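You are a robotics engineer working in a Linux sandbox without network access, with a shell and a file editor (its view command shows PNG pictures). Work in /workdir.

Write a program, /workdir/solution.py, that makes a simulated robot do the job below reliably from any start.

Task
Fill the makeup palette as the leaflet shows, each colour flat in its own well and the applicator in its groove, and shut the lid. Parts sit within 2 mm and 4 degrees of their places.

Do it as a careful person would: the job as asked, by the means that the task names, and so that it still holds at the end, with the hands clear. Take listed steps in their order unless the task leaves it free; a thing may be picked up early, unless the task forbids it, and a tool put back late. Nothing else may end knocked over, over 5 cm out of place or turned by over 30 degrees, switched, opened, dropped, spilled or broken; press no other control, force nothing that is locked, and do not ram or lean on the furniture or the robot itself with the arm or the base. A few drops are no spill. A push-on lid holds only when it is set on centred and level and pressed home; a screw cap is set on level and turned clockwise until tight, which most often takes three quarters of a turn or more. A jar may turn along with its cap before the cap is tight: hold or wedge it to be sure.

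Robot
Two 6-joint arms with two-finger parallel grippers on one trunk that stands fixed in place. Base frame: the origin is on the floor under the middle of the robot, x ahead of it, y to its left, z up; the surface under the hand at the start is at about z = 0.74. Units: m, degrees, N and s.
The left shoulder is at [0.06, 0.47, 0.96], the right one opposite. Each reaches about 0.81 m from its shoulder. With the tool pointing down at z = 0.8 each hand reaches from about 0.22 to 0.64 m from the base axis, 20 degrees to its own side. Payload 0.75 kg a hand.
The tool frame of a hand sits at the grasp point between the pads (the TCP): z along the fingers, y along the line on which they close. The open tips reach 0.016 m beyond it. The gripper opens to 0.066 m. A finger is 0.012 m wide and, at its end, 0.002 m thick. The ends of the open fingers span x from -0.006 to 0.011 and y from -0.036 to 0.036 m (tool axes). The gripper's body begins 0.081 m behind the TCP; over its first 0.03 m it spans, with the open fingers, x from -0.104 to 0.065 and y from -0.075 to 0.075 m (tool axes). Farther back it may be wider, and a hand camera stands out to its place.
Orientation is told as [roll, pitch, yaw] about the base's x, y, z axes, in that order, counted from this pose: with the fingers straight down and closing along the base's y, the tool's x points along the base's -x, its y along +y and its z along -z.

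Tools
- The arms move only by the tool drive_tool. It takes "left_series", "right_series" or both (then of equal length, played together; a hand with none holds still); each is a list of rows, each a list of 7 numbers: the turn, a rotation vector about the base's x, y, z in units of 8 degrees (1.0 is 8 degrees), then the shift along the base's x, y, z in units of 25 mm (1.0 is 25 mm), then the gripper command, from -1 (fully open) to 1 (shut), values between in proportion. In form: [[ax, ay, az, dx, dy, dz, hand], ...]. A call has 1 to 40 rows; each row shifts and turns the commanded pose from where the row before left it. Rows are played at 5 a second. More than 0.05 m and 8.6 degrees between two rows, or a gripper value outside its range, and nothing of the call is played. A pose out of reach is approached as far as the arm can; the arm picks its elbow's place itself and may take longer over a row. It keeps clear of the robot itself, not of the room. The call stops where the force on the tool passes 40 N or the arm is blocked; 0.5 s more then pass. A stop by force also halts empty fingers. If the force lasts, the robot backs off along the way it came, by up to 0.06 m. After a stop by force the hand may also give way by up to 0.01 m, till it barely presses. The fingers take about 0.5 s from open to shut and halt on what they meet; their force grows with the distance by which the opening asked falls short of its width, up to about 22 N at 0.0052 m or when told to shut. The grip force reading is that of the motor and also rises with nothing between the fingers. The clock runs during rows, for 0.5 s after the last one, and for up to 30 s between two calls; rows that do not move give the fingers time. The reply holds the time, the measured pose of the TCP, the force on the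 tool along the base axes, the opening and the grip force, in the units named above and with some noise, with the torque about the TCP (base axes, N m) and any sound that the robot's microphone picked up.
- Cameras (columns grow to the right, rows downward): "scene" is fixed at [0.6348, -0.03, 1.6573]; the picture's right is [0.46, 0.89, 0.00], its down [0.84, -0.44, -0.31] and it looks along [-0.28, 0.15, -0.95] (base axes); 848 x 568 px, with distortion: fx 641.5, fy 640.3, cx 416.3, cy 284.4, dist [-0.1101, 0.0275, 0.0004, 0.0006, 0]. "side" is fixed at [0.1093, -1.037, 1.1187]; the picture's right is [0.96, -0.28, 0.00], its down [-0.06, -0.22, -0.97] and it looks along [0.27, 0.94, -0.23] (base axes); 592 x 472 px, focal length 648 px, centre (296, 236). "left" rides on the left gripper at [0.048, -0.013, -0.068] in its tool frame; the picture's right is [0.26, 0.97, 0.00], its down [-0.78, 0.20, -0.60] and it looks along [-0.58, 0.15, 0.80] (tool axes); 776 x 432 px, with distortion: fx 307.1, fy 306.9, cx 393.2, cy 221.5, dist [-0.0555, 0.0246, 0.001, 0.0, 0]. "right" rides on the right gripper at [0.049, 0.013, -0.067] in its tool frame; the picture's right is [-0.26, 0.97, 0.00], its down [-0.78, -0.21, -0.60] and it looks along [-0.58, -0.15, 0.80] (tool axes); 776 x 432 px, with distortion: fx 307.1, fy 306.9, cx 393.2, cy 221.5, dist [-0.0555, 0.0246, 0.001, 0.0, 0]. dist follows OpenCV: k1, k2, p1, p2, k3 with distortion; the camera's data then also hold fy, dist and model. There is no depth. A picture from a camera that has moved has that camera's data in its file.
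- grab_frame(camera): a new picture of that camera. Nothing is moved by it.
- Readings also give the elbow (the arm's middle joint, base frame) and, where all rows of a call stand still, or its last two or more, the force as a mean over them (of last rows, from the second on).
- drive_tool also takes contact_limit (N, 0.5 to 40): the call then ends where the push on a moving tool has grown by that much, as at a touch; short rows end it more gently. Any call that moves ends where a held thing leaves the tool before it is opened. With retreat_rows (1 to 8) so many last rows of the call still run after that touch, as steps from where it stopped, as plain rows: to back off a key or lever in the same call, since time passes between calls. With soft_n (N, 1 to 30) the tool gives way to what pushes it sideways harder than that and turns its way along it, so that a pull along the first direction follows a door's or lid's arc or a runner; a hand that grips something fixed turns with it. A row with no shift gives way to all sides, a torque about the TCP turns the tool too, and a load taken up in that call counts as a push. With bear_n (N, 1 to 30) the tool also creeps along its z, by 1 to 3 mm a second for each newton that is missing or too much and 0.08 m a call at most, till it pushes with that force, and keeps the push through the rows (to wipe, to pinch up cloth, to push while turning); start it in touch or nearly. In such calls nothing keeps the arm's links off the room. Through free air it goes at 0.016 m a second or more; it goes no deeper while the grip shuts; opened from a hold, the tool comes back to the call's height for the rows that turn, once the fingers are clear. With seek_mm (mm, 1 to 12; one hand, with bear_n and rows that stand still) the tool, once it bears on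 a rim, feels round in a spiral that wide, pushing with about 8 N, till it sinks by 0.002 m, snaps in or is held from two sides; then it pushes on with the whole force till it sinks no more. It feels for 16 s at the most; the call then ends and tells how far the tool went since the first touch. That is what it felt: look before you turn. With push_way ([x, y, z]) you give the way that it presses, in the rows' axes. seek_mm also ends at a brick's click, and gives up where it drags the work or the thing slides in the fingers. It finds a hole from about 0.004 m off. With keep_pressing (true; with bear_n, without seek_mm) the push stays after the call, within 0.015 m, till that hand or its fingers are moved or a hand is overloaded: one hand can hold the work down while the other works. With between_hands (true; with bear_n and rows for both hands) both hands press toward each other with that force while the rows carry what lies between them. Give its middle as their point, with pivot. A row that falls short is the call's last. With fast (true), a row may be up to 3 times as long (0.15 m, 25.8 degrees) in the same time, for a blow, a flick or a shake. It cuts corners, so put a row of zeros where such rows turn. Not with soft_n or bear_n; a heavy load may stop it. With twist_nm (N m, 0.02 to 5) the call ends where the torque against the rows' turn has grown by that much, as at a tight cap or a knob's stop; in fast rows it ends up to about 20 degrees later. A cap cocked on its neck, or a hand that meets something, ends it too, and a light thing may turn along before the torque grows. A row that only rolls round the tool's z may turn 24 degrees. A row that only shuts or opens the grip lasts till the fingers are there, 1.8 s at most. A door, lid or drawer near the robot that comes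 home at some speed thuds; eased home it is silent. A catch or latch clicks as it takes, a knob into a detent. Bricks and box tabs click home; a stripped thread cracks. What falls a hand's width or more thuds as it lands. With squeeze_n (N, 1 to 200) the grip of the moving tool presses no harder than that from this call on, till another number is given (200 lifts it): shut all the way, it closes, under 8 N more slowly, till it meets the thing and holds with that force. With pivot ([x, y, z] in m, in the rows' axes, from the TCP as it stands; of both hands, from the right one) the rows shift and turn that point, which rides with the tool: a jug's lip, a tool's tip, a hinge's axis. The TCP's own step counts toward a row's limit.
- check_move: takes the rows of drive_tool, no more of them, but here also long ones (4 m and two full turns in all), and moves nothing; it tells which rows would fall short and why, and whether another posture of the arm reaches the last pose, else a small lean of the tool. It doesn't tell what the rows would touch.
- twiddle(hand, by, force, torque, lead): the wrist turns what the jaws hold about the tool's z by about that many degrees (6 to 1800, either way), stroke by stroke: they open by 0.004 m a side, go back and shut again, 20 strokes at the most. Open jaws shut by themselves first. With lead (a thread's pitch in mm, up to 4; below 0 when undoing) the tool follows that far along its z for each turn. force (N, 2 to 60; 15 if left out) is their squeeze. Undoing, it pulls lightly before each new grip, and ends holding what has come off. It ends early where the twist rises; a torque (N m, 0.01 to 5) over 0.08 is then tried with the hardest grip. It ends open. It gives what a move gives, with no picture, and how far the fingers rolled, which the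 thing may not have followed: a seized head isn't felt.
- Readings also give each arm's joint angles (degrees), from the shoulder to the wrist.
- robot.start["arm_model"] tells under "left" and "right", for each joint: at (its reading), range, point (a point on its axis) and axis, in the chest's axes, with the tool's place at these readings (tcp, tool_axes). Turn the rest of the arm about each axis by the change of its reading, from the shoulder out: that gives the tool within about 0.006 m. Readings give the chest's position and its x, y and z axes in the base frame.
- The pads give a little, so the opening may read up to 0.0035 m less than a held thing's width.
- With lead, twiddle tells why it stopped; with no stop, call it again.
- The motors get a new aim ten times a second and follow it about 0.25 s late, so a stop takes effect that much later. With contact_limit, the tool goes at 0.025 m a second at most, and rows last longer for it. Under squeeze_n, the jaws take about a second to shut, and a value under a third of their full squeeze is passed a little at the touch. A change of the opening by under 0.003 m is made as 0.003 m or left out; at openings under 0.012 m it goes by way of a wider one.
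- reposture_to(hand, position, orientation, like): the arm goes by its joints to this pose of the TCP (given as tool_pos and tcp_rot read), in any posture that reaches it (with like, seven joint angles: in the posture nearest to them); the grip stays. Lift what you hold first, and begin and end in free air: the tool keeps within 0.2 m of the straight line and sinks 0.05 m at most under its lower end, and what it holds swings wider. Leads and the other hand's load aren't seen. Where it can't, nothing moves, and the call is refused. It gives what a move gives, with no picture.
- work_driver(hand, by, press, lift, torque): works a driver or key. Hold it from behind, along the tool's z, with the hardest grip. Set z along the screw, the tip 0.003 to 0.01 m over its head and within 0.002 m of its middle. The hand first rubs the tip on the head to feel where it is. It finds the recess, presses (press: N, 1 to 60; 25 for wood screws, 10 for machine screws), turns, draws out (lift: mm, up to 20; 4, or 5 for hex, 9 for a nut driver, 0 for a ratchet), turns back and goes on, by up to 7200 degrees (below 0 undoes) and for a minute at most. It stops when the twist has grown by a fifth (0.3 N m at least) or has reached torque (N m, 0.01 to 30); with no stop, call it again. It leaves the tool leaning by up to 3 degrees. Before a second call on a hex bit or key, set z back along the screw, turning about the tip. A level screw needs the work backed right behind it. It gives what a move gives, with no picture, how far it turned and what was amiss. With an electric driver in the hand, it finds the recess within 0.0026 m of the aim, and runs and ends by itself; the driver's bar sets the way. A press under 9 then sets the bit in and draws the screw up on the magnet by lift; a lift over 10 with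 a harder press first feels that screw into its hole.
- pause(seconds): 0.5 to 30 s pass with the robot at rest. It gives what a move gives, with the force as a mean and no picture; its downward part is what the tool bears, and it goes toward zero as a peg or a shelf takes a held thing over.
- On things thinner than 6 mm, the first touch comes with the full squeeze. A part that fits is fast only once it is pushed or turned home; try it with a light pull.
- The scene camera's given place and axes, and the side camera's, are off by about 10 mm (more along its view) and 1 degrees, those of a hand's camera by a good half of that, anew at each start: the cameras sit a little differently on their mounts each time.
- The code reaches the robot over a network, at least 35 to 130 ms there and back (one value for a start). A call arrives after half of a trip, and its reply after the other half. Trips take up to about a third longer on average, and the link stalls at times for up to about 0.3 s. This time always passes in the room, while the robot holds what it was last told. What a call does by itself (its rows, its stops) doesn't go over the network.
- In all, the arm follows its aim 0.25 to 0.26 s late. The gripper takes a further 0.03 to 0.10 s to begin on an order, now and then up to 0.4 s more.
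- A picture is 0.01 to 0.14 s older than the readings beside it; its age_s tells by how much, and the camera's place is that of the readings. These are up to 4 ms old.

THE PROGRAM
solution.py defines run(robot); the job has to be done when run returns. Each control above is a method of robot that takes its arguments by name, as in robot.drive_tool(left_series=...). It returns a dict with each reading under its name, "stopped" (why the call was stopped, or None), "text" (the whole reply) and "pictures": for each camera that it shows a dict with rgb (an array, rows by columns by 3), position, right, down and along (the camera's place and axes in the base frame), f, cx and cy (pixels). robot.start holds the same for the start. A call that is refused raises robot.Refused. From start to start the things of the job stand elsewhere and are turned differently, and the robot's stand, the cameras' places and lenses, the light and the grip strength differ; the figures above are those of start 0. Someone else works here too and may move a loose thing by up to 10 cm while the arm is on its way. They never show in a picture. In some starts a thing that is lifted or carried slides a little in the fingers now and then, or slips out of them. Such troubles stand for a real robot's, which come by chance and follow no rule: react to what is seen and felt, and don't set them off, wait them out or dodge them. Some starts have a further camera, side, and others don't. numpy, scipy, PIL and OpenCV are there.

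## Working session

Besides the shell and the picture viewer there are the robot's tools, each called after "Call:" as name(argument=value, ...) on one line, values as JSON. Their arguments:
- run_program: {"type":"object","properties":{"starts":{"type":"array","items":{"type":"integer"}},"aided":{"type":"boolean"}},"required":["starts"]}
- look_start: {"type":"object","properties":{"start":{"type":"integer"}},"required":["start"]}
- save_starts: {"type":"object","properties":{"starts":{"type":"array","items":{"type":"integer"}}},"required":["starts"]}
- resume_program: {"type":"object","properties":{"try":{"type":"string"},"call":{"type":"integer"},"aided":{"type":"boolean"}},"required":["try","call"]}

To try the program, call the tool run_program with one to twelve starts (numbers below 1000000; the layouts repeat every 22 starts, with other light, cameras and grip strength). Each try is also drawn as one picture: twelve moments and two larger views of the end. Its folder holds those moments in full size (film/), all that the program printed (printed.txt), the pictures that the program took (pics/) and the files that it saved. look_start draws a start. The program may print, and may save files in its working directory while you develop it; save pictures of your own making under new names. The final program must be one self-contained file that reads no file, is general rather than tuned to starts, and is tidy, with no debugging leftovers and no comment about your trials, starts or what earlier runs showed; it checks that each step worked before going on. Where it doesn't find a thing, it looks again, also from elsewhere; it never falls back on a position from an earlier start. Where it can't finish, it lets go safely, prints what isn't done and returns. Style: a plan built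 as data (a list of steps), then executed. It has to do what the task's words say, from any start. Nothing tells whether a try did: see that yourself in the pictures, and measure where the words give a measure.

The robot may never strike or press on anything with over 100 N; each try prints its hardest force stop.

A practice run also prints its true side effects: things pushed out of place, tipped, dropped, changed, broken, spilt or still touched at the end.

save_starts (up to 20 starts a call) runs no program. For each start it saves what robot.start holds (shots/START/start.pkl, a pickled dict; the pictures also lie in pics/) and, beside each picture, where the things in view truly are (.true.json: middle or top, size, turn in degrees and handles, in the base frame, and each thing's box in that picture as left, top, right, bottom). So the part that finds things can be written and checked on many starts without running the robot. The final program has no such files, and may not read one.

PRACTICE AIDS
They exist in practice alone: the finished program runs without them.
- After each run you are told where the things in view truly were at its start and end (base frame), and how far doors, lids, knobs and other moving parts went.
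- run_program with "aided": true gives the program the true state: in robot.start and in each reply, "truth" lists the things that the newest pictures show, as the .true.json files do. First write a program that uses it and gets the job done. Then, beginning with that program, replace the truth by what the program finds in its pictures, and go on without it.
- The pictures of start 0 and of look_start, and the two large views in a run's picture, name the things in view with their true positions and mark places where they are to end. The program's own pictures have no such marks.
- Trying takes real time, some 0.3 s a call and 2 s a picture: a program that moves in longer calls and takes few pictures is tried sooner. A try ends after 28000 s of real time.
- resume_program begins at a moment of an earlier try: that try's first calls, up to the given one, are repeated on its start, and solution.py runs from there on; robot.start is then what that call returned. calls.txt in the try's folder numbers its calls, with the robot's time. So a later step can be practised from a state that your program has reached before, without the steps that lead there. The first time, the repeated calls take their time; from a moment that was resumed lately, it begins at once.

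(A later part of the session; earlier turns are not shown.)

```bash
cd /workdir; wc -l src/*; cat build.sh; cat src/a_geometry.py src/b_things.py src/d_arm.py
```

```text
   90 src/a_geometry.py
   94 src/b_things.py
  364 src/c_vision.py
  236 src/d_arm.py
  225 src/e_sight.py
  133 src/f_routes.py
  558 src/g_job.py
 1700 total
cat src/[a-z]_*.py dev/hook.py ${1:+dev/$1.py} > solution.py && python3 -m py_compile solution.py && echo built
"""Fills the makeup palette as its leaflet shows and shuts the lid.

Lengths are in millimetres and angles in degrees; poses are 4 x 4 matrices.
"""
import copy
from collections import defaultdict, namedtuple
from contextlib import suppress
from functools import partial
from itertools import product

import cv2
import numpy as np
from numpy.linalg import inv, norm
from scipy.spatial.transform import Rotation


# ---------------------------------------------------------------- poses

UP = np.array([0, 0, 1.0])


def pose(position=(0, 0, 0), rotation=np.eye(3)):
    matrix = np.eye(4)
    matrix[:3, :3], matrix[:3, 3] = rotation, position
    return matrix


def rot_z(angle):
    c, s = np.cos(np.radians(angle)), np.sin(np.radians(angle))
    return np.array([[c, -s, 0], [s, c, 0], [0, 0, 1]])


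def rot_y(angle):
    c, s = np.cos(np.radians(angle)), np.sin(np.radians(angle))
    return np.array([[c, 0, s], [0, 1, 0], [-s, 0, c]])


def turned(vector):
    return Rotation.from_rotvec(vector, degrees=True).as_matrix()


def turn_of(rotation):
    return Rotation.from_matrix(rotation).as_rotvec(degrees=True)


def carry(frame, points):
    return np.asarray(points, float) @ frame[:3, :3].T + frame[:3, 3]


def nudge(step, pivot=(0, 0, 0)):
    """The motion that shifts by step[:3] and turns by step[3:] about the pivot."""
    rotation = turned(step[3:])
    return pose(np.asarray(step[:3]) + pivot - rotation @ pivot, rotation)


def step_of(motion):
    return np.r_[motion[:3, 3], turn_of(motion[:3, :3])]


def yaw_of(frame):
    return np.degrees(np.arctan2(frame[1, 0], frame[0, 0]))


def lean_of(frame):
    return np.degrees(np.arccos(np.clip(frame[2, 2], -1, 1)))


def levelled(frame, height):
    return pose((*frame[:2, 3], height), rot_z(yaw_of(frame)))


def apart(one, other):
    return norm((one - other)[:2, 3])


def wrap(angle, period=360):
    return (angle + period / 2) % period - period / 2


def grid(*axes):
    return np.stack(np.meshgrid(*axes, indexing="ij"), -1).reshape(-1, len(axes)).astype(float)


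def unit(vectors):
    return vectors / np.maximum(np.linalg.norm(vectors, axis=-1, keepdims=True), 1e-9)


def jacobian(function, at):
    value = function(at)
    return np.stack([(function(at + step) - value) / 0.01 for step in 0.01 * np.eye(len(at))], 1)


# ---------------------------------------------------------------- the things of the job
# The palette's frame lies in the middle of its top face: x to the right, y toward the hinge.
# A part's frame lies in the middle of its top face, x along its longer side.

TABLE, WORK_MIDDLE = 740.0, (470.0, 0.0)
PALETTE_HALF, PALETTE_HEIGHT, PALETTE_COLOUR = (94.8, 70.8), 14.0, (204, 172, 159)
HINGE_X, HINGE_Y, LID_RISE, LID_LENGTH, LID_OPEN = 57.0, 72.0, 5.0, 146.0, 115.0
PART_HEIGHT, RIM_WIDTH, POWDER_DEPTH = 8.0, 0.7, 0.45
WELL_DEPTH, WELL_PLAY, CHAMFER = 5.0, 0.6, 1.0
RAIL_LEVEL = TABLE + 24

ROUND, OBLONG, STICK = (13.0, 13.0), (22.0, 13.0), (50.0, 4.0)

# The leaflet, in its order: name, half sizes, middle of the well, colour in white light.
LEAFLET = [
    ("white", ROUND, (-68, 44), (255, 255, 255)),
    ("yellow", ROUND, (-32, 44), (250, 212, 62)),
    ("orange", ROUND, (4, 44), (199, 107, 47)),
    ("red", ROUND, (-68, 8), (168, 58, 53)),
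    ("purple", ROUND, (-32, 8), (107, 66, 140)),
    ("blue", ROUND, (4, 8), (55, 91, 164)),
    ("green", ROUND, (-68, -28), (73, 153, 83)),
    ("brown", ROUND, (-32, -28), (82, 58, 43)),
    ("black", ROUND, (4, -28), (51, 51, 51)),
    ("highlighter", OBLONG, (58, 44), (255, 245, 205)),
    ("blusher", OBLONG, (58, 8), (255, 168, 203)),
    ("bronzer", OBLONG, (58, -28), (165, 108, 67)),
    ("applicator", STICK, (0, -56.5), (50, 50, 50)),
]


class Part:
    def __init__(self, name, half, well, colour):
        self.name, self.half, self.colour = name, half, np.array(colour, float)
        self.well = pose((*well, 0))
        self.seat = pose((*well, PART_HEIGHT - WELL_DEPTH))
        self.pose = None        # where it was last seen, in the base frame
        self.seated = None      # its pose in the palette's frame, once it lies in its well
        self.tried = []         # the grasps with which it was reached for
        self.missed = []        # the headings at which the fingers got no hold of it
        self.not_at = []        # places that proved empty

    def outline(self, grow=0.0, spacing=2.5):
        return outline(np.add(self.half, grow), self.half == ROUND, spacing)

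    def hull(self, grow=0.0):
        rim = self.outline(grow)[0]
        return np.vstack([rim + (0, 0, grow), rim - (0, 0, PART_HEIGHT + grow)])

    def twin(self, frame, yaw):
        """Of the poses in which the part looks the same, the one nearest to this yaw."""
        turn = yaw - yaw_of(frame)
        return frame @ pose(rotation=rot_z(turn if self.half == ROUND else 180 * round(turn / 180)))

    def width_across(self, frame, heading):
        return 2 * self.half[int(abs(wrap(heading - yaw_of(frame), 180)) < 45)]

    def slope_across(self, frame, heading):
        """How much higher the top is at the one finger than at the other."""
        return self.width_across(frame, heading) * abs(frame[:3, 2] @ rot_z(heading)[:, 1])


def outline(half, is_round=False, spacing=2.5, corner=2.0):
    """Points round a circle or a rectangle, and their outward normals."""
    if is_round:
        angles = np.linspace(0, 2 * np.pi, int(2 * np.pi * half[0] / spacing), endpoint=False)
        normals = np.c_[np.cos(angles), np.sin(angles), 0 * angles]
        return normals * half[0], normals
    points, normals = [], []
    for quarter in range(4):
        out, along = rot_z(90 * quarter).T[:2]
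        span = half[1 - quarter % 2] - corner
        steps = np.linspace(-span, span, int(2 * span / spacing) + 2)
        points.append(out * half[quarter % 2] + np.outer(steps, along))
        normals.append(np.tile(out, (len(steps), 1)))
    return np.vstack(points), np.vstack(normals)


def off_palette(palette, points):
    """How far the points lie outside the palette, seen from above."""
    return (abs(carry(inv(palette), points))[..., :2] - PALETTE_HALF).max(-1)


def usual_level(palette, frame):
    """The height of a part that lies flat on its rails or on the bare table, or None if it lies otherwise."""
    level = min((RAIL_LEVEL, TABLE + PART_HEIGHT), key=lambda level: abs(level - frame[2, 3]))
    return level if abs(level - frame[2, 3]) < 4 and lean_of(frame) < 4 and off_palette(palette, frame[:3, 3]) > 0 else None


def lid_frame(palette, angle):
    """The frame at the lid's hinged edge: the lid runs along -y and its outer face looks along z."""
    return palette @ pose((0, HINGE_Y, 0), turned((-angle, 0, 0))) @ pose((0, 0, LID_RISE))


# ---------------------------------------------------------------- the arms

SHOULDER = np.array([60.0, 470.0, 960.0])
UPPER_ARM, FOREARM, HAND, BEND = 305.94, 300.0, 199.7, 11.31
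JOINT_LOW, JOINT_HIGH = np.array([-160, -90, 25, -160, 16, -172]), np.array([160, 69.5, 165, 160, 122, 172])
JOINT_SPARE = np.array([2, 3, 12, 2, 2, 2])       # kept free at work, for pressing and for sane force readings
FRICTION_BAND = np.array([0.27, 0.8, 0.5, 0.2, 0.2, 0.2])      # the lead that a joint needs before it moves
STIFFNESS = 1600.0      # of the three upper joints, in N mm per degree
POINTING_DOWN = np.diag([-1.0, 1, -1])
TIP = np.array([3.8, 0, 15.5])
FULL_OPENING = 66.0


class Mishap(Exception):
    """A step didn't work out, but may be tried again."""


class Arm:
    """One arm. Joint angles are those that the motors read; tool poses are the true ones, as far as known."""

    def __init__(self, robot, name):
        self.robot, self.name, self.reading = robot, name, robot.start
        self.side = 1 if name == "right" else -1
        self.shoulder = SHOULDER * (1, -self.side, 1)
        self.errors = np.zeros(15)      # the shoulder's shift and turn, the joints' offsets, the camera's turn
        self.stated_mount = inv(self.read_pose()) @ stated_pose(robot.start["pictures"][name])
        self.mount = self.stated_mount
        self.command, self.grip, self.clicked = None, -1.0, False
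        self.sag, self.stuck = np.array([0, -1, -0.5, 0, 0, 0]), np.zeros(6, bool)

    def wrist_turn(self, joints):
        twist, pitch, roll = joints[3:]
        return rot_z(self.side * twist) @ rot_y(pitch) @ rot_z(self.side * roll)

    def forward(self, joints):
        base, shoulder, elbow = joints[:3]
        upper = rot_z(self.side * base) @ rot_y(shoulder + BEND)
        fore = upper @ rot_y(elbow - BEND)
        hand = fore @ self.wrist_turn(joints)
        return pose(self.shoulder + UPPER_ARM * upper[:, 2] + FOREARM * fore[:, 2] + HAND * hand[:, 2], hand)

    def upper_joints(self, point, place):
        """The three upper joints that bring a point, given from the elbow in the forearm's axes, to the place."""
        x, y, z = place - self.shoulder
        out, lower = np.sqrt(max(x * x + y * y - point[1] ** 2, 1)), np.hypot(point[0], point[2])
        span = np.clip(np.hypot(out, z), abs(UPPER_ARM - lower) + 1, UPPER_ARM + lower - 0.01)
        base = np.arctan2(y, x) - np.arctan2(point[1], out)
        shoulder = np.arctan2(out, z) - np.arccos((UPPER_ARM ** 2 + span ** 2 - lower ** 2) / (2 * UPPER_ARM * span))
        elbow = np.arccos((span ** 2 - UPPER_ARM ** 2 - lower ** 2) / (2 * UPPER_ARM * lower)) - np.arctan2(point[0], point[2])
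        return np.degrees([self.side * base, shoulder, elbow]) + (0, -BEND, BEND)

    def inverse(self, tool):
        base, shoulder, elbow = self.upper_joints(FOREARM * UP, tool[:3, 3] - HAND * tool[:3, 2])
        hand = (rot_z(self.side * base) @ rot_y(shoulder + elbow)).T @ tool[:3, :3]
        twist, pitch, roll = np.degrees([np.arctan2(hand[1, 2], hand[0, 2]), np.arccos(np.clip(hand[2, 2], -1, 1)),
                                         np.arctan2(hand[2, 1], -hand[2, 0])])
        return np.array([base, shoulder, elbow, self.side * twist, pitch, self.side * roll])

    def tool_at(self, joints, errors=None):
        errors = self.errors if errors is None else errors
        return nudge(errors[:6], self.shoulder) @ self.forward(joints + errors[6:12])

    def camera_at(self, joints, errors=None):
        errors = self.errors if errors is None else errors
        return self.tool_at(joints, errors) @ nudge(np.r_[0, 0, 0, errors[12:]], TIP) @ self.mount

    def joints_for(self, tool):
        return self.inverse(inv(nudge(self.errors[:6], self.shoulder)) @ tool) - self.errors[6:12]

    def tip_at(self, joints):
        return carry(self.tool_at(joints), TIP)

    def height_of(self, point):
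        return carry(self.tool, point)[2]

    def moved_to(self, joints, place):
        """The same wrist angles, with the upper joints turned so that the fingertips come to the place."""
        tip = FOREARM * UP + self.wrist_turn(joints + self.errors[6:12]) @ (TIP + HAND * UP)
        upper = self.upper_joints(tip, carry(inv(nudge(self.errors[:6], self.shoulder)), place))
        return np.r_[upper - self.errors[6:9], joints[3:]]

    def raised(self, joints, level, shift=(0, 0, 0)):
        """The joints that shift the fingertips and lift them to the level, if they are lower."""
        return self.moved_to(joints, np.maximum(self.tip_at(joints) + shift, (-np.inf, -np.inf, level)))

    def read_pose(self):
        turn = Rotation.from_euler("xyz", self.reading[self.name + "_tcp_rot"], degrees=True).as_matrix()
        return pose(1000 * np.asarray(self.reading[self.name + "_tool_pos"]), turn @ POINTING_DOWN)

    @property
    def joints(self):
        return self.inverse(self.read_pose())

    @property
    def tool(self):
        return self.tool_at(self.joints)

    @property
    def width(self):
        return 1000 * self.reading[self.name + "_width"]

    def anchor(self):
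        """Rows are steps from the commanded pose, which no reading tells: this sets it to a known one."""
        self.command, self.way = self.forward(self.joints + self.sag), np.zeros(6)
        angles = Rotation.from_matrix(self.command[:3, :3] @ POINTING_DOWN).as_euler("xyz", degrees=True)
        with suppress(self.robot.Refused):
            self.reading = self.robot.reposture_to(hand=self.name, position=list(self.command[:3, 3] / 1000),
                                                   orientation=list(angles),
                                                   like=list(self.reading[self.name + "_joint angles"]))

    def play(self, rows):
        for first in range(0, len(rows), 40):
            self.reading = self.robot.drive_tool(**{self.name + "_series": rows[first:first + 40]})
            self.clicked |= "click" in str(self.reading.get("heard"))
            if self.reading["stopped"]:
                self.command = None
                raise Mishap(f"the {self.name} arm was stopped: {self.reading['stopped']}")

    def rows_to(self, joints):
        goal = self.forward(joints)
        turn, shift = turn_of(goal[:3, :3] @ self.command[:3, :3].T), goal[:3, 3] - self.command[:3, 3]
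        count = int(max(norm(turn) / 8.3, norm(shift) / 48)) + 1
        self.command = goal
        return [[*(turn / 8 / count), *(shift / 25 / count), self.grip]] * count

    def line(self, first, last, stride=24, bulge=0.0):
        """Joint angles that lead from the first to the last, slower toward both ends.

        The fingertips go straight, but for a bulge along the base's x."""
        start, way = self.tip_at(first), self.tip_at(last) - self.tip_at(first)
        size = max(np.hypot(norm(way), 2.5 * bulge) / stride, abs(last - first).max() / 6)
        shares = 0.5 - 0.5 * np.cos(np.linspace(0, np.pi, int(1.6 * size + 2 * size ** 0.5 + 1.9))[1:])
        return [self.moved_to(first + share * (last - first), start + share * way + (bulge * np.sin(np.pi * share), 0, 0))
                for share in shares]

    def can_follow(self, path):
        low, high = np.minimum(JOINT_LOW, self.joints - 1), np.maximum(JOINT_HIGH, self.joints + 1)
        return all(np.all((low <= joints) & (joints <= high)) for joints in path)

    def follow(self, path):
        """Goes through these joint angles, each joint's command leading by its friction."""
        if self.command is None:
            self.anchor()
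        rows, previous = [], self.joints
        for joints in path:
            self.way = np.where(abs(joints - previous) > 0.02, np.sign(joints - previous), self.way)
            rows += self.rows_to(joints + self.sag + self.way * FRICTION_BAND)
            previous = joints
        self.play(rows + self.rest(1))
        short = step_of(inv(self.tool) @ self.tool_at(previous))
        if norm(short[:3]) > 25 or norm(short[3:]) > 6:
            self.command = None
            raise Mishap(f"the {self.name} arm fell short")
        bent = np.sin(np.radians(previous[4])) ** 2       # in a straight wrist, twist and roll stand in for each other
        self.sag = np.clip(self.sag + 0.6 * (previous - self.joints) * (1, 1, 1, bent, 1, bent), -2.5, 2.5)

    def go_straight(self, goal, stride=24):
        path = self.line(self.joints, self.joints_for(goal), stride)
        if not self.can_follow(path):
            raise Mishap(f"the {self.name} arm can't go straight there")
        self.follow(path)

    def rise_to(self, level):
        """Lifts the fingertips straight up to the level, if they are lower."""
        if self.tip_at(self.joints)[2] < level - 3:
            self.follow(self.line(self.joints, self.raised(self.joints, level), 7))

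    def slopes(self, point):
        """How a point on the tool moves with each of the three upper joints."""
        joints = self.joints
        return jacobian(lambda upper: carry(self.tool_at(np.r_[upper, joints[3:]]), point), joints[:3])

    def creep(self, point, step, lead=0.9):
        """A small step of a point on the tool, made with the three upper joints, which slip less than the wrist.

        No joint's command leads by more than so many degrees beyond its friction, which bounds the force."""
        start, slopes = self.joints, self.slopes(point)
        change = np.linalg.solve(slopes, step)
        if step[2] <= 0 and change[1] < 0:      # turning the shoulder back would shake the whole arm
            change = np.insert(np.linalg.solve(slopes[:2, ::2], step[:2]), 1, 0)
        change = np.r_[change * (abs(change) * norm(slopes, axis=0) > 0.3), 0, 0, 0]
        way = np.where(change == 0, self.way, np.sign(change))
        push = np.maximum(0.65 * abs(change), 0.1 * (self.stuck & (way == self.way))) * np.sign(change)
        aim = self.inverse(self.command) + push + 0.75 * (way - self.way) * FRICTION_BAND
        aim = start + self.sag + np.clip(aim - start - self.sag, -FRICTION_BAND - lead, FRICTION_BAND + lead)
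        self.play(self.rows_to(aim) + self.rest(2))
        self.way, self.stuck = way, (change != 0) & (abs(self.joints - start) < 0.03)

    def relax(self):
        """Takes all lead off the command, so that friction holds the arm where it is."""
        self.way = np.zeros(6)
        self.play(self.rows_to(self.joints + self.sag) + self.rest(1))

    def sink(self, point, goal, tolerance, gate):
        """Lowers a point on the tool to the goal, or till it rests on something, and returns what is still missing.

        It passes the height gate over the goal only while it is within tolerance sideways, and then lets itself be guided."""
        previous, idle = np.inf, 0
        for _ in range(40):
            missing = goal - carry(self.tool, point)
            aside, height = norm(missing[:2]), -missing[2]
            dbg('sink', missing, self.inverse(self.command) - self.joints - self.sag, level=2)
            may_drop = aside < tolerance or height > gate + 1.5
            idle, previous = (idle + may_drop) * (abs(height - previous) < 0.25), height
            if height < -0.8 or (height < 0.5 and aside < 1.5 * tolerance) or idle > 5:
                break
            drop = np.clip(height, 0, max(1.3, 0.5 * (height - gate))) if may_drop else 0
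            self.creep(point, np.r_[missing[:2] * (aside > tolerance or height > gate), -drop])
        return missing

    def press(self, point, level):
        """Pushes a point on the tool lightly down toward the level."""
        for _ in range(4):
            height = self.height_of(point) - level
            dbg('press', round(height, 2), self.inverse(self.command) - self.joints - self.sag, level=2)
            if height > 0.6:
                self.creep(point, (0, 0, -min(height + 1, 4)), lead=1.3)

    def rock(self, point):
        """Bears down with 2 N while leaning with 3 N to all sides in turn, so that a caught edge slides free."""
        slopes, rows = self.slopes(point), []
        for turn in range(8):
            side = rot_z(135 * turn)[:, 0]
            base, _, elbow = np.sign(np.linalg.solve(slopes, side - UP))
            lead = np.degrees(slopes.T @ (3 * side - 2 * UP)) / STIFFNESS + FRICTION_BAND[:3] * (base, 1, elbow)
            rows += self.rows_to(self.joints + self.sag + np.r_[lead, 0, 0, (-1) ** (turn // 2)]) + self.rest(2)
        self.play(rows)

    def rest(self, count):
        return [[0, 0, 0, 0, 0, 0, self.grip]] * count

    def open_to(self, width):
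        self.grip = float(np.clip(1 - 2 * width / FULL_OPENING, -1, 1))
        self.play(self.rest(4))
```

```bash
cd /workdir; cat src/f_routes.py; sed -n 1,290p src/g_job.py
```

```text
# ---------------------------------------------------------------- grasps and routes

GRIP_DEPTH, TIP_OVERHANG = 3.1, 1.1      # how far the grip lies under a top, and the fingers' corner under the grip
TRAVEL_LEVEL = RAIL_LEVEL + 22
DECK_FRONT, DECK_TOP, SHOULDER_RADIUS = 170.0, 835.0, 100.0
TILTS = (10, 18, 26, 34, 40)
HEADINGS = {ROUND: np.arange(0, 360, 10), OBLONG: np.arange(0, 360, 90), STICK: np.arange(0, 360, 180)}

# How far a route rises and draws back at its ends, whether toward the shoulder, and how far it bulges ahead.
DETOURS = sorted(grid((0, 40, 110, 180), (0, 50, 110, 180), (0, 1), (0, -50, 50, -100, 100, -160)),
                 key=lambda detour: abs(detour) @ (4, 1, 1, 0.7))

Stance = namedtuple("Stance", "arm camera_on_top tilt heading")
Grasp = namedtuple("Grasp", "strain take give target")


def grip_point(stance):
    """The place near the fingertips' lowest corner that takes hold, in the tool frame."""
    return TIP + (-4.3 if stance.camera_on_top else 4.3, 0, 0)


def hand_pose(stance, place):
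    """The tool pose whose fingers lean by the tilt toward the heading, close level and have their grip at place."""
    rotation = rot_z(stance.heading) @ rot_y(-stance.tilt) @ POINTING_DOWN @ rot_z(180 * stance.camera_on_top)
    return pose(place - rotation @ grip_point(stance), rotation)


def stances(arms, headings, tilts=TILTS):
    return [Stance(*choice) for choice in product(arms, (True, False), tilts, headings)]


def box_points(*ranges):
    points = grid(*(np.linspace(low, high, int((high - low) / 16) + 2) for low, high in ranges))
    return points[np.isclose(points[..., None], ranges).any((1, 2))]


HAND_POINTS = np.vstack([box_points((-28, 28), (-75, 75), (-100, -76)), box_points((-35, 35), (-35, 35), (-240, -100)),
                         box_points((-112, -55), (-23, 23), (-150, -103)), box_points((44, 66), (-26, 26), (-88, -66)),
                         box_points((-33, 33), (-55, 55), (-76, -45))])
OPEN_FINGERS, SHUT_FINGERS = (np.vstack([grid((-1.5, 9), (-half, 0, half), [15.5]),
                                         grid((-11, 14), (-half - 11, 0, half + 11), [-12])]) for half in (25, 2))


class Room:
    """What the hands must keep clear of: the things on the table, the robot's trunk, the leaflet and the open lid."""

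    def __init__(self, table=None, palette=None, fingers=OPEN_FINGERS):
        self.table, self.fingers = table, fingers
        self.from_lid = None if palette is None else inv(lid_frame(palette, LID_OPEN))

    def gaps(self, tool):
        """The room from the hand to the table's things, the trunk, the leaflet and the lid, and from the fingers to the lid."""
        hand, gaps = carry(tool, HAND_POINTS), np.full(5, np.inf)
        points = np.vstack([hand, carry(tool, self.fingers)])
        x, y, z = hand.T
        gaps[0] = z.min() - RAIL_LEVEL + 10
        gaps[1] = min(np.maximum(x - DECK_FRONT, z - DECK_TOP).min(),
                      np.hypot(x - SHOULDER[0], abs(y) - SHOULDER[1]).min() - SHOULDER_RADIUS)
        if self.table is not None:
            gaps[2] = self.table.before_leaflet(points)
        if self.from_lid is not None:
            beyond = abs(carry(self.from_lid, points) + (0, LID_LENGTH / 2, 0)) - (PALETTE_HALF[0], LID_LENGTH / 2, 4)
            gaps[3:] = [part.min() for part in np.split(norm(np.maximum(beyond, 0), axis=1), [len(hand)])]
        return gaps

    def tightness(self, stance, place):
        """How near the hand comes to its joints' limits and to things; infinite where it can't stand so."""
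        tool = hand_pose(stance, place)
        joints = stance.arm.joints_for(tool)
        margins = np.minimum(joints - JOINT_LOW, JOINT_HIGH - joints) - JOINT_SPARE
        gap = self.gaps(tool).min() if margins.min() > 0 else 0
        return np.inf if gap < 6 else np.square(np.maximum(13 - margins, 0) / 10).sum() + (max(28 - gap, 0) / 10) ** 2

    def strain(self, stance, place, heights=(0, 30)):
        """How awkward it is to work at these heights over the place. A camera that looks steeply down sees best."""
        slant = stance.tilt + (-28 if stance.camera_on_top else 28)
        return (slant / 22) ** 2 + np.mean([self.tightness(stance, place + height * UP) for height in heights])

    def is_easy(self, arms, part, frame, limit):
        options = stances(arms, yaw_of(frame) + HEADINGS[part.half])
        return any(self.strain(stance, frame[:3, 3]) < limit for stance in options)

    def route(self, arm, goal, load):
        """Joint angles along a clear way to the goal, kept as low as the fingers and the load's points allow."""
        ends, hanging = (arm.joints, arm.joints_for(goal)), np.vstack([self.fingers, *load])
        needed = np.minimum((18, 10, 18, 18, 18), np.minimum(self.gaps(arm.tool), self.gaps(goal)) - 3)

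        def lowest(joints):
            return carry(arm.tool_at(joints), hanging)[:, 2].min()

        best, least = None, 0.6
        for rise, retreat, homeward, bulge in DETOURS:
            backs = [(arm.shoulder - tool[:3, 3] if homeward else -tool[:3, 2]) * (1, 1, 0) for tool in (arm.tool, goal)]
            vias = [arm.raised(end, TRAVEL_LEVEL + rise, retreat * unit(back)) for end, back in zip(ends, backs)]
            floor = min(map(lowest, vias))
            across = [arm.raised(joints, 0, max(floor - lowest(joints), 0) * UP) for joints in arm.line(*vias, bulge=bulge)]
            path = arm.line(ends[0], vias[0]) + across + arm.line(vias[1], ends[1])
            if arm.can_follow(path):
                lack = np.max([(needed - self.gaps(arm.tool_at(joints))) / np.maximum(needed, 1) for joints in path])
                best, least = (path, lack) if lack < least else (best, least)
            if least <= 0:
                break
        if best is None:
            raise Mishap(f"the {arm.name} arm has no clear way")
        dbg('route', round(least, 2), rise, retreat, homeward, bulge, level=1 + (least <= 0))
        return best

    def best_grasp(self, arms, part, source, target):
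        """The least awkward stances for taking the part at the source pose and setting it down at the target pose."""
        headings, best = HEADINGS[part.half], Grasp(np.inf, None, None, target)
        for arm, camera_on_top, tilt in product(arms, (True, False), TILTS):
            options, costs, joints = [], [], []
            for frame in (source, target):
                options.append([Stance(arm, camera_on_top, tilt, yaw_of(frame) + heading) for heading in headings])
                costs.append(np.array([self.strain(stance, frame[:3, 3]) for stance in options[-1]]))
                joints.append(np.array([arm.joints_for(hand_pose(stance, frame[:3, 3])) for stance in options[-1]]))
            costs[0] += [(part.slope_across(source, stance.heading) / 3) ** 2 for stance in options[0]]
            for missed in part.missed:
                costs[0] += 5 * np.exp(-(wrap(yaw_of(source) + headings - missed, 180) / 40) ** 2)
            for tried in part.tried:
                for cost, frame, stance in zip(costs, (source, target), (tried.take, tried.give)):
                    if stance[:2] == (arm, camera_on_top):
                        cost += 0.4 * (abs(wrap(yaw_of(frame) + headings - stance.heading)) < 35) + 0.15 * (tilt == stance.tilt)
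            swing = abs(joints[0][:, None] - joints[1]).max(2) / 90
            total = (costs[0] + abs(joints[0] - arm.joints).max(1) / 400)[:, None] + 1.5 * costs[1] + swing ** 2
            if part.half != ROUND:
                total[(headings[:, None] - headings) % 180 != 0] = np.inf
            i, j = np.unravel_index(total.argmin(), total.shape)
            if total[i, j] < best.strain:
                best = Grasp(total[i, j], options[0][i], options[1][j], target)
        return best


# ---------------------------------------------------------------- moving about and finding things

Load = namedtuple("Load", "part stance held source")
ALL_ROUND = range(0, 360, 15)


class Bench:
    """The two arms, which move one at a time, and what is known of the things before them."""

    def __init__(self, robot):
        self.robot, self.arms = robot, [Arm(robot, "left"), Arm(robot, "right")]
        self.parts = [Part(*row) for row in LEAFLET]
        self.sight = Sight(robot, self.arms, self.parts)
        self.load, self.parked = None, set()

    @property
    def room(self):
        return Room(self.sight.table, self.sight.palette)

    def move(self, arm, goal):
        self.parked.discard(arm)
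        arm.follow(self.room.route(arm, goal, [carry(self.load.held, self.load.part.hull())] if self.load else []))

    def park(self, *arms):
        for arm in arms:
            if arm not in self.parked:
                self.move(arm, hand_pose(Stance(arm, False, 0, 0), np.array([250, arm.shoulder[1], 980])))
                self.parked.add(arm)

    def travel(self, arm, goal):
        """Takes a hand to the goal by a clear way, with the other one out of the way."""
        self.park(*(other for other in self.arms if other is not arm))
        self.move(arm, goal)

    def hover(self, options, places, sights):
        """Brings a hand to the first place or another, in the easiest stance from which its camera has the sights."""
        room, best, choice = self.room, np.inf, None
        views = {arm: View(self.robot.start["pictures"][arm.name], arm.mount).hiding(np.eye(4), finger_hulls(50))
                 for arm in self.arms}
        for place, stance in product(places, options):
            cost = room.strain(stance, place, [0]) + norm(place - places[0]) / 80
            if cost < best:
                tool, view = hand_pose(stance, place), views[stance.arm]
                cost += abs(stance.arm.joints_for(tool) - stance.arm.joints).max() / 300
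                cost += 3 * (1 - sample(view.free, view.project(inv(tool), sights)[None]).mean())
            if cost < best:
                best, choice = cost, (stance, place)
        if choice is None:
            raise Mishap("no hand reaches there")
        dbg('hover', choice[0].arm.name, choice[0][1:], choice[1] - places[0], round(best, 1), level=2)
        self.travel(choice[0].arm, hand_pose(*choice))
        return choice[0]

    def hover_over_palette(self, arms, offset, tilt):
        places = self.sight.palette[:3, 3] + offset + grid((0, -60, 60), (0, -60, 60, -120, 120), [0])
        sights = carry(self.sight.palette, grid(np.linspace(-90, 90, 7), np.linspace(-70, 70, 5), [0]))
        return self.hover(stances(arms, ALL_ROUND, [tilt]), places, sights).arm

    def scan(self):
        """Views from the hands' cameras, high over the table."""
        for y in (0, 170, -170, 320, -320):
            sights = grid((350, 450, 550), (y - 100, y, y + 100), [TABLE])
            arm = self.hover(stances(self.arms, ALL_ROUND, [34]), grid((420, 360), [y], [930]), sights).arm
            arm.open_to(FULL_OPENING)
            yield self.sight.view(self.sight.shoot(arm))

    def survey(self, register=False):
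        """Looks at the whole table with the hands out of the way."""
        self.park(*self.arms)
        view, found = self.sight.scene_view(register)
        if not found and not self.sight.palette_is_sure:
            fit = next(filter(None, map(self.sight.search_palette, self.scan())), None)
            if fit is None:
                raise Mishap("the palette is nowhere to be seen")
            self.sight.expect_palette(fit.pose)
        for part in self.parts:
            if part.seated is None and (part.pose is None or register):
                part.pose = self.sight.search_part(view, part, np.array([*WORK_MIDDLE, RAIL_LEVEL]), 400)
                dbg(part.name, None if part.pose is None else part.pose[:3, 3], level=1 + (part.pose is not None))
        rows = [part.pose[0, 3] for part in self.parts if part.pose is not None] or [self.sight.palette[0, 3]]
        last_row = self.sight.table.last_row if self.sight.table else np.median(rows) + 55
        self.sight.table = Table(view, self.sight.palette, last_row)
        return view

    def calibrate(self, arm):
        """Learns where the camera sits from the fingers, and the joints' errors from looks at the palette."""
        self.hover_over_palette([arm], (-50, -60 * arm.side, 110), 26)
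        shots = []
        for width in (24, 45, FULL_OPENING):
            arm.open_to(width)
            shots.append(self.sight.shoot(arm))
        mount = fit_mount(shots)
        if mount is None:
            raise Mishap(f"the {arm.name} fingers don't show clearly")
        arm.mount = mount
        self.sight.see_palette(shots[-1], from_afar=True)
        for offset, tilt in (((-30, -70 * arm.side, 50), 12), ((-30, -20 * arm.side, 40), 38)):
            self.hover_over_palette([arm], offset, tilt)
            self.sight.see_palette(self.sight.shoot(arm))

    def locate_palette(self):
        """Finds the palette again if it was not where it was expected."""
        if self.sight.palette_is_sure:
            return
        self.survey()
        calibrated = [arm for arm in self.arms if arm.mount is not arm.stated_mount]
        if len(calibrated) == 2:
            arm = self.hover_over_palette(calibrated, (-50, 0, 110), 26)
            arm.open_to(FULL_OPENING)
            self.sight.see_palette(self.sight.shoot(arm), from_afar=True)
            self.survey(register=True)

    def locate_part(self, part):
        self.survey()
        if part.pose is None:
            finds = (self.sight.search_part(view, part, np.r_[view.pose[:2, 3], RAIL_LEVEL], 220) for view in self.scan())
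            part.pose = next((found for found in finds if found is not None), None)
        if part.pose is None:
            part.pose, part.not_at = self.sight.palette @ part.seat, []     # the next try begins with a look at its well
            raise Mishap(f"the {part.name} is nowhere to be seen")


# ---------------------------------------------------------------- the job

# Straight walls by which the palette can be pinched: middle, direction, thickness, and the wells beside them.
WALLS = [((58, 26), 0, 8.7, {"highlighter", "blusher"}), ((58, -10), 0, 8.7, {"blusher", "bronzer"}),
         ((87.7, 8), 90, 14.0, {"blusher"}), ((87.7, -28), 90, 14.0, {"bronzer"}),
         ((-35, -66), 0, 9.8, {"applicator"}), ((35, -66), 0, 9.8, {"applicator"})]

# Places behind the open lid for the fingertips: how far from its middle, and how far below its free edge.
HOOK_PLACES = [(along, 15) for along in (0, -35, 35, -65, 65, -80, 80)] + [(-80, 45), (80, 45)]
LID_FALLS = 40.0

Hook = namedtuple("Hook", "strain stance along depth")


class Job(Bench):
    """The steps of the job. Each checks its outcome and raises Mishap where it has to be done again."""

    lid_is_shut = False

    # ---- the palette's place

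    def all_in_reach(self, palette, limit):
        room, left = Room(self.sight.table, palette), [part for part in self.parts if part.seated is None]
        return (all(room.is_easy(self.arms, part, palette @ part.seat, limit) for part in reversed(left))
                and all(room.is_easy(self.arms, part, part.pose, 9) for part in left if part.pose is not None)
                and self.best_hook(pose((len(left), 0, 0)) @ palette) is not None)       # each part may push it a little

    def best_pinch(self, goal):
        """The easiest wall and stance for drawing the palette to the goal: strain, wall, thickness, stance."""
        start, filled = self.sight.palette, {part.name for part in self.parts if part.seated is not None}
        rooms, best = (self.room, Room(self.sight.table, goal)), (np.inf,)
        for middle, direction, thickness, wells in WALLS:
            wall = np.array([*middle, -GRIP_DEPTH])
            for stance in stances(self.arms, [] if wells & filled else [direction, direction + 180], TILTS[:4]):
                strain = sum(room.strain(stance._replace(heading=stance.heading + yaw_of(frame)), carry(frame, wall))
                             for room, frame in zip(rooms, (start, goal)))
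                best = min(best, (strain, wall, thickness, stance), key=lambda choice: choice[0])
        return best

    def better_place(self):
        """The nearest pose of the palette, over bare table, in which all that is left to do is within easy reach."""
        start, rim = self.sight.palette, outline(PALETTE_HALF, spacing=8)[0]
        moves = grid(np.arange(-160, 41, 20), np.arange(-60, 61, 20), [0], [0], [0], (0, -12, 12))
        for limit, move in product((1.5, 3, 6), sorted(moves, key=lambda move: norm(move * (1, 1, 0, 0, 0, 2.5)))):
            way = [nudge(share * move, start[:3, 3]) @ start for share in np.linspace(0.2, 1, 5)]
            if min(self.sight.table.gap(carry(frame, rim)) for frame in way) > 9 and self.all_in_reach(way[-1], limit):
                if self.best_pinch(way[-1])[0] < 12:
                    return way[-1]
        raise Mishap("there is no better place for the palette")

    def bring_palette_near(self):
        """Where a well or the lid can't be reached, pinches a wall of the palette and draws it along the table."""
        self.locate_palette()
        if self.all_in_reach(self.sight.palette, 6):
            return
        goal = self.better_place()
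        strain, wall, thickness, stance = self.best_pinch(goal)
        dbg('shift', step_of(inv(self.sight.palette) @ goal), goal[:2, 3], round(strain, 1), wall, stance.arm.name, stance[1:])
        arm = stance.arm

        def pinching(palette, height):
            return hand_pose(stance._replace(heading=stance.heading + yaw_of(palette)), carry(palette, wall) + height * UP)

        self.travel(arm, pinching(self.sight.palette, 30))
        arm.open_to(thickness + 20)
        self.sight.see_palette(self.sight.shoot(arm))
        arm.go_straight(pinching(self.sight.palette, 11), 7)
        self.sight.see_palette(self.sight.shoot(arm))
        arm.open_to(thickness + (6 if wall[1] < -60 else 12))
        missing = arm.sink(grip_point(stance), carry(self.sight.palette, wall), 1.4, GRIP_DEPTH + 1)
        arm.open_to(0)
        dbg('pinch', missing, arm.width)
        if missing[2] < -2 or not thickness - 4.5 < arm.width < thickness + 2:
            raise Mishap("the fingers missed the palette's wall")
        self.sight.palette_is_sure = False
        start = self.sight.palette
        for share in (0.1, 0.25, 0.5, 0.75, 1, 1):      # each leg makes up for the drag that the one before has shown
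            arm.go_straight(pinching(start @ nudge(share * step_of(inv(start) @ goal)), 0.5), 5)
        arm.relax()
        arm.open_to(thickness + 5)
        arm.rise_to(TRAVEL_LEVEL)
        self.sight.expect_palette(goal)
        self.locate_palette()
        dbg('shifted', step_of(inv(goal) @ self.sight.palette))
        if apart(self.sight.palette, goal) > 15:
            raise Mishap("the palette didn't come along")

    # ---- the parts

    def fill(self, part):
        """Brings the part into its well, by way of the bare table where no one grasp will do."""
        if part.seated is not None:
            return
        self.locate_palette()
        if part.pose is None:
            self.locate_part(part)
        if apart(part.pose, self.sight.palette @ part.seat) < 8 and self.examine(part):
            return
        for _ in range(3):
            if part.pose is None:
                self.locate_part(part)
            grasp = self.approach(part)
            self.take(part, grasp.take)
            if off_palette(self.sight.palette, grasp.target[:3, 3]) < 0:
                self.insert(part, grasp.give)
                if self.examine(part, grasp.give):
                    return
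                raise Mishap(f"the {part.name} doesn't lie flat in its well")
            self.set_down(grasp.give, grasp.target)
            part.tried = []
        raise Mishap(f"the {part.name} didn't get to its well")

    def bare_spots(self, part):
        """Poses for the part on the bare table, well apart, the nearest to its way first."""
        middle, margin = (part.pose + self.sight.palette @ part.seat)[:3, 3] / 2, part.half[0] + 32
        others = [other.pose[:3, 3] for other in self.parts if other.pose is not None and other is not part]
        places, chosen = grid(np.arange(290, 560, 20), np.arange(-340, 341, 20), [TABLE + PART_HEIGHT]), []
        for place in places[norm(places - middle, axis=1).argsort()]:
            if (len(chosen) < 12 and min(self.sight.table.gap([place]), off_palette(self.sight.palette, place)) > margin
                    and all(norm(place - other) > 80 for other in others + chosen)):
                chosen.append(place)
        return [pose(place, rot_z(yaw)) for place in chosen for yaw in range(0, 180, 180 if part.half == ROUND else 30)]

    def next_grasp(self, part):
        """The grasp that takes the part to its well. One that lies askew or awkwardly goes to a bare spot first."""
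        askew = usual_level(self.sight.palette, part.pose) is None
        best = self.room.best_grasp(self.arms, part, part.pose, self.sight.palette @ part.seat)
        if askew or best.strain > 6:
            self.survey()
            room, least = self.room, np.inf if askew else best.strain
            for spot in self.bare_spots(part):
                first = room.best_grasp(self.arms, part, part.pose, spot)
                total = first.strain + 3
                if total < least:
                    total += room.best_grasp(self.arms, part, spot, self.sight.palette @ part.seat).strain
                if total < least:
                    best, least = first, total
            if least == np.inf:
                self.bring_palette_near()
                raise Mishap(f"no hand can bring the {part.name} to its well")
        return best

    def lies_as(self, part, planned, stance, shift):
        """Whether the part is near enough to the planned pose for the grasp that was chosen."""
        was_flat, is_flat = (usual_level(self.sight.palette, frame) is not None for frame in (planned, part.pose))
        steeper = part.slope_across(part.pose, stance.heading) - part.slope_across(planned, stance.heading)
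        return apart(part.pose, planned) < shift and is_flat >= was_flat and steeper < 6

    def approach(self, part):
        """Brings a hand over the part and returns the grasp that suits where it is seen from there."""
        for _ in range(3):
            planned, grasp = part.pose, self.next_grasp(part)
            stance = grasp.take
            dbg('grasp', part.name, stance.arm.name, np.round(stance[1:]), np.round(grasp.give[1:]), round(grasp.strain, 1), grasp.target[:3, 3])
            part.tried.append(grasp)
            self.travel(stance.arm, hand_pose(stance, planned[:3, 3] + 30 * UP))
            stance.arm.open_to(part.width_across(planned, stance.heading) + 16)
            self.sight.see_part(self.sight.shoot(stance.arm), part, first=True)
            turn = yaw_of(inv(planned) @ part.twin(part.pose, yaw_of(planned)))
            if self.lies_as(part, planned, stance, 12) and abs(turn) < 10:
                return grasp._replace(take=stance._replace(heading=stance.heading + turn))
            part.tried.pop()
        raise Mishap(f"the {part.name} doesn't stay in one place")

    def take(self, part, stance):
        """Grips the part by its upper half, or as low as it gets on the palette, and lifts it."""
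```

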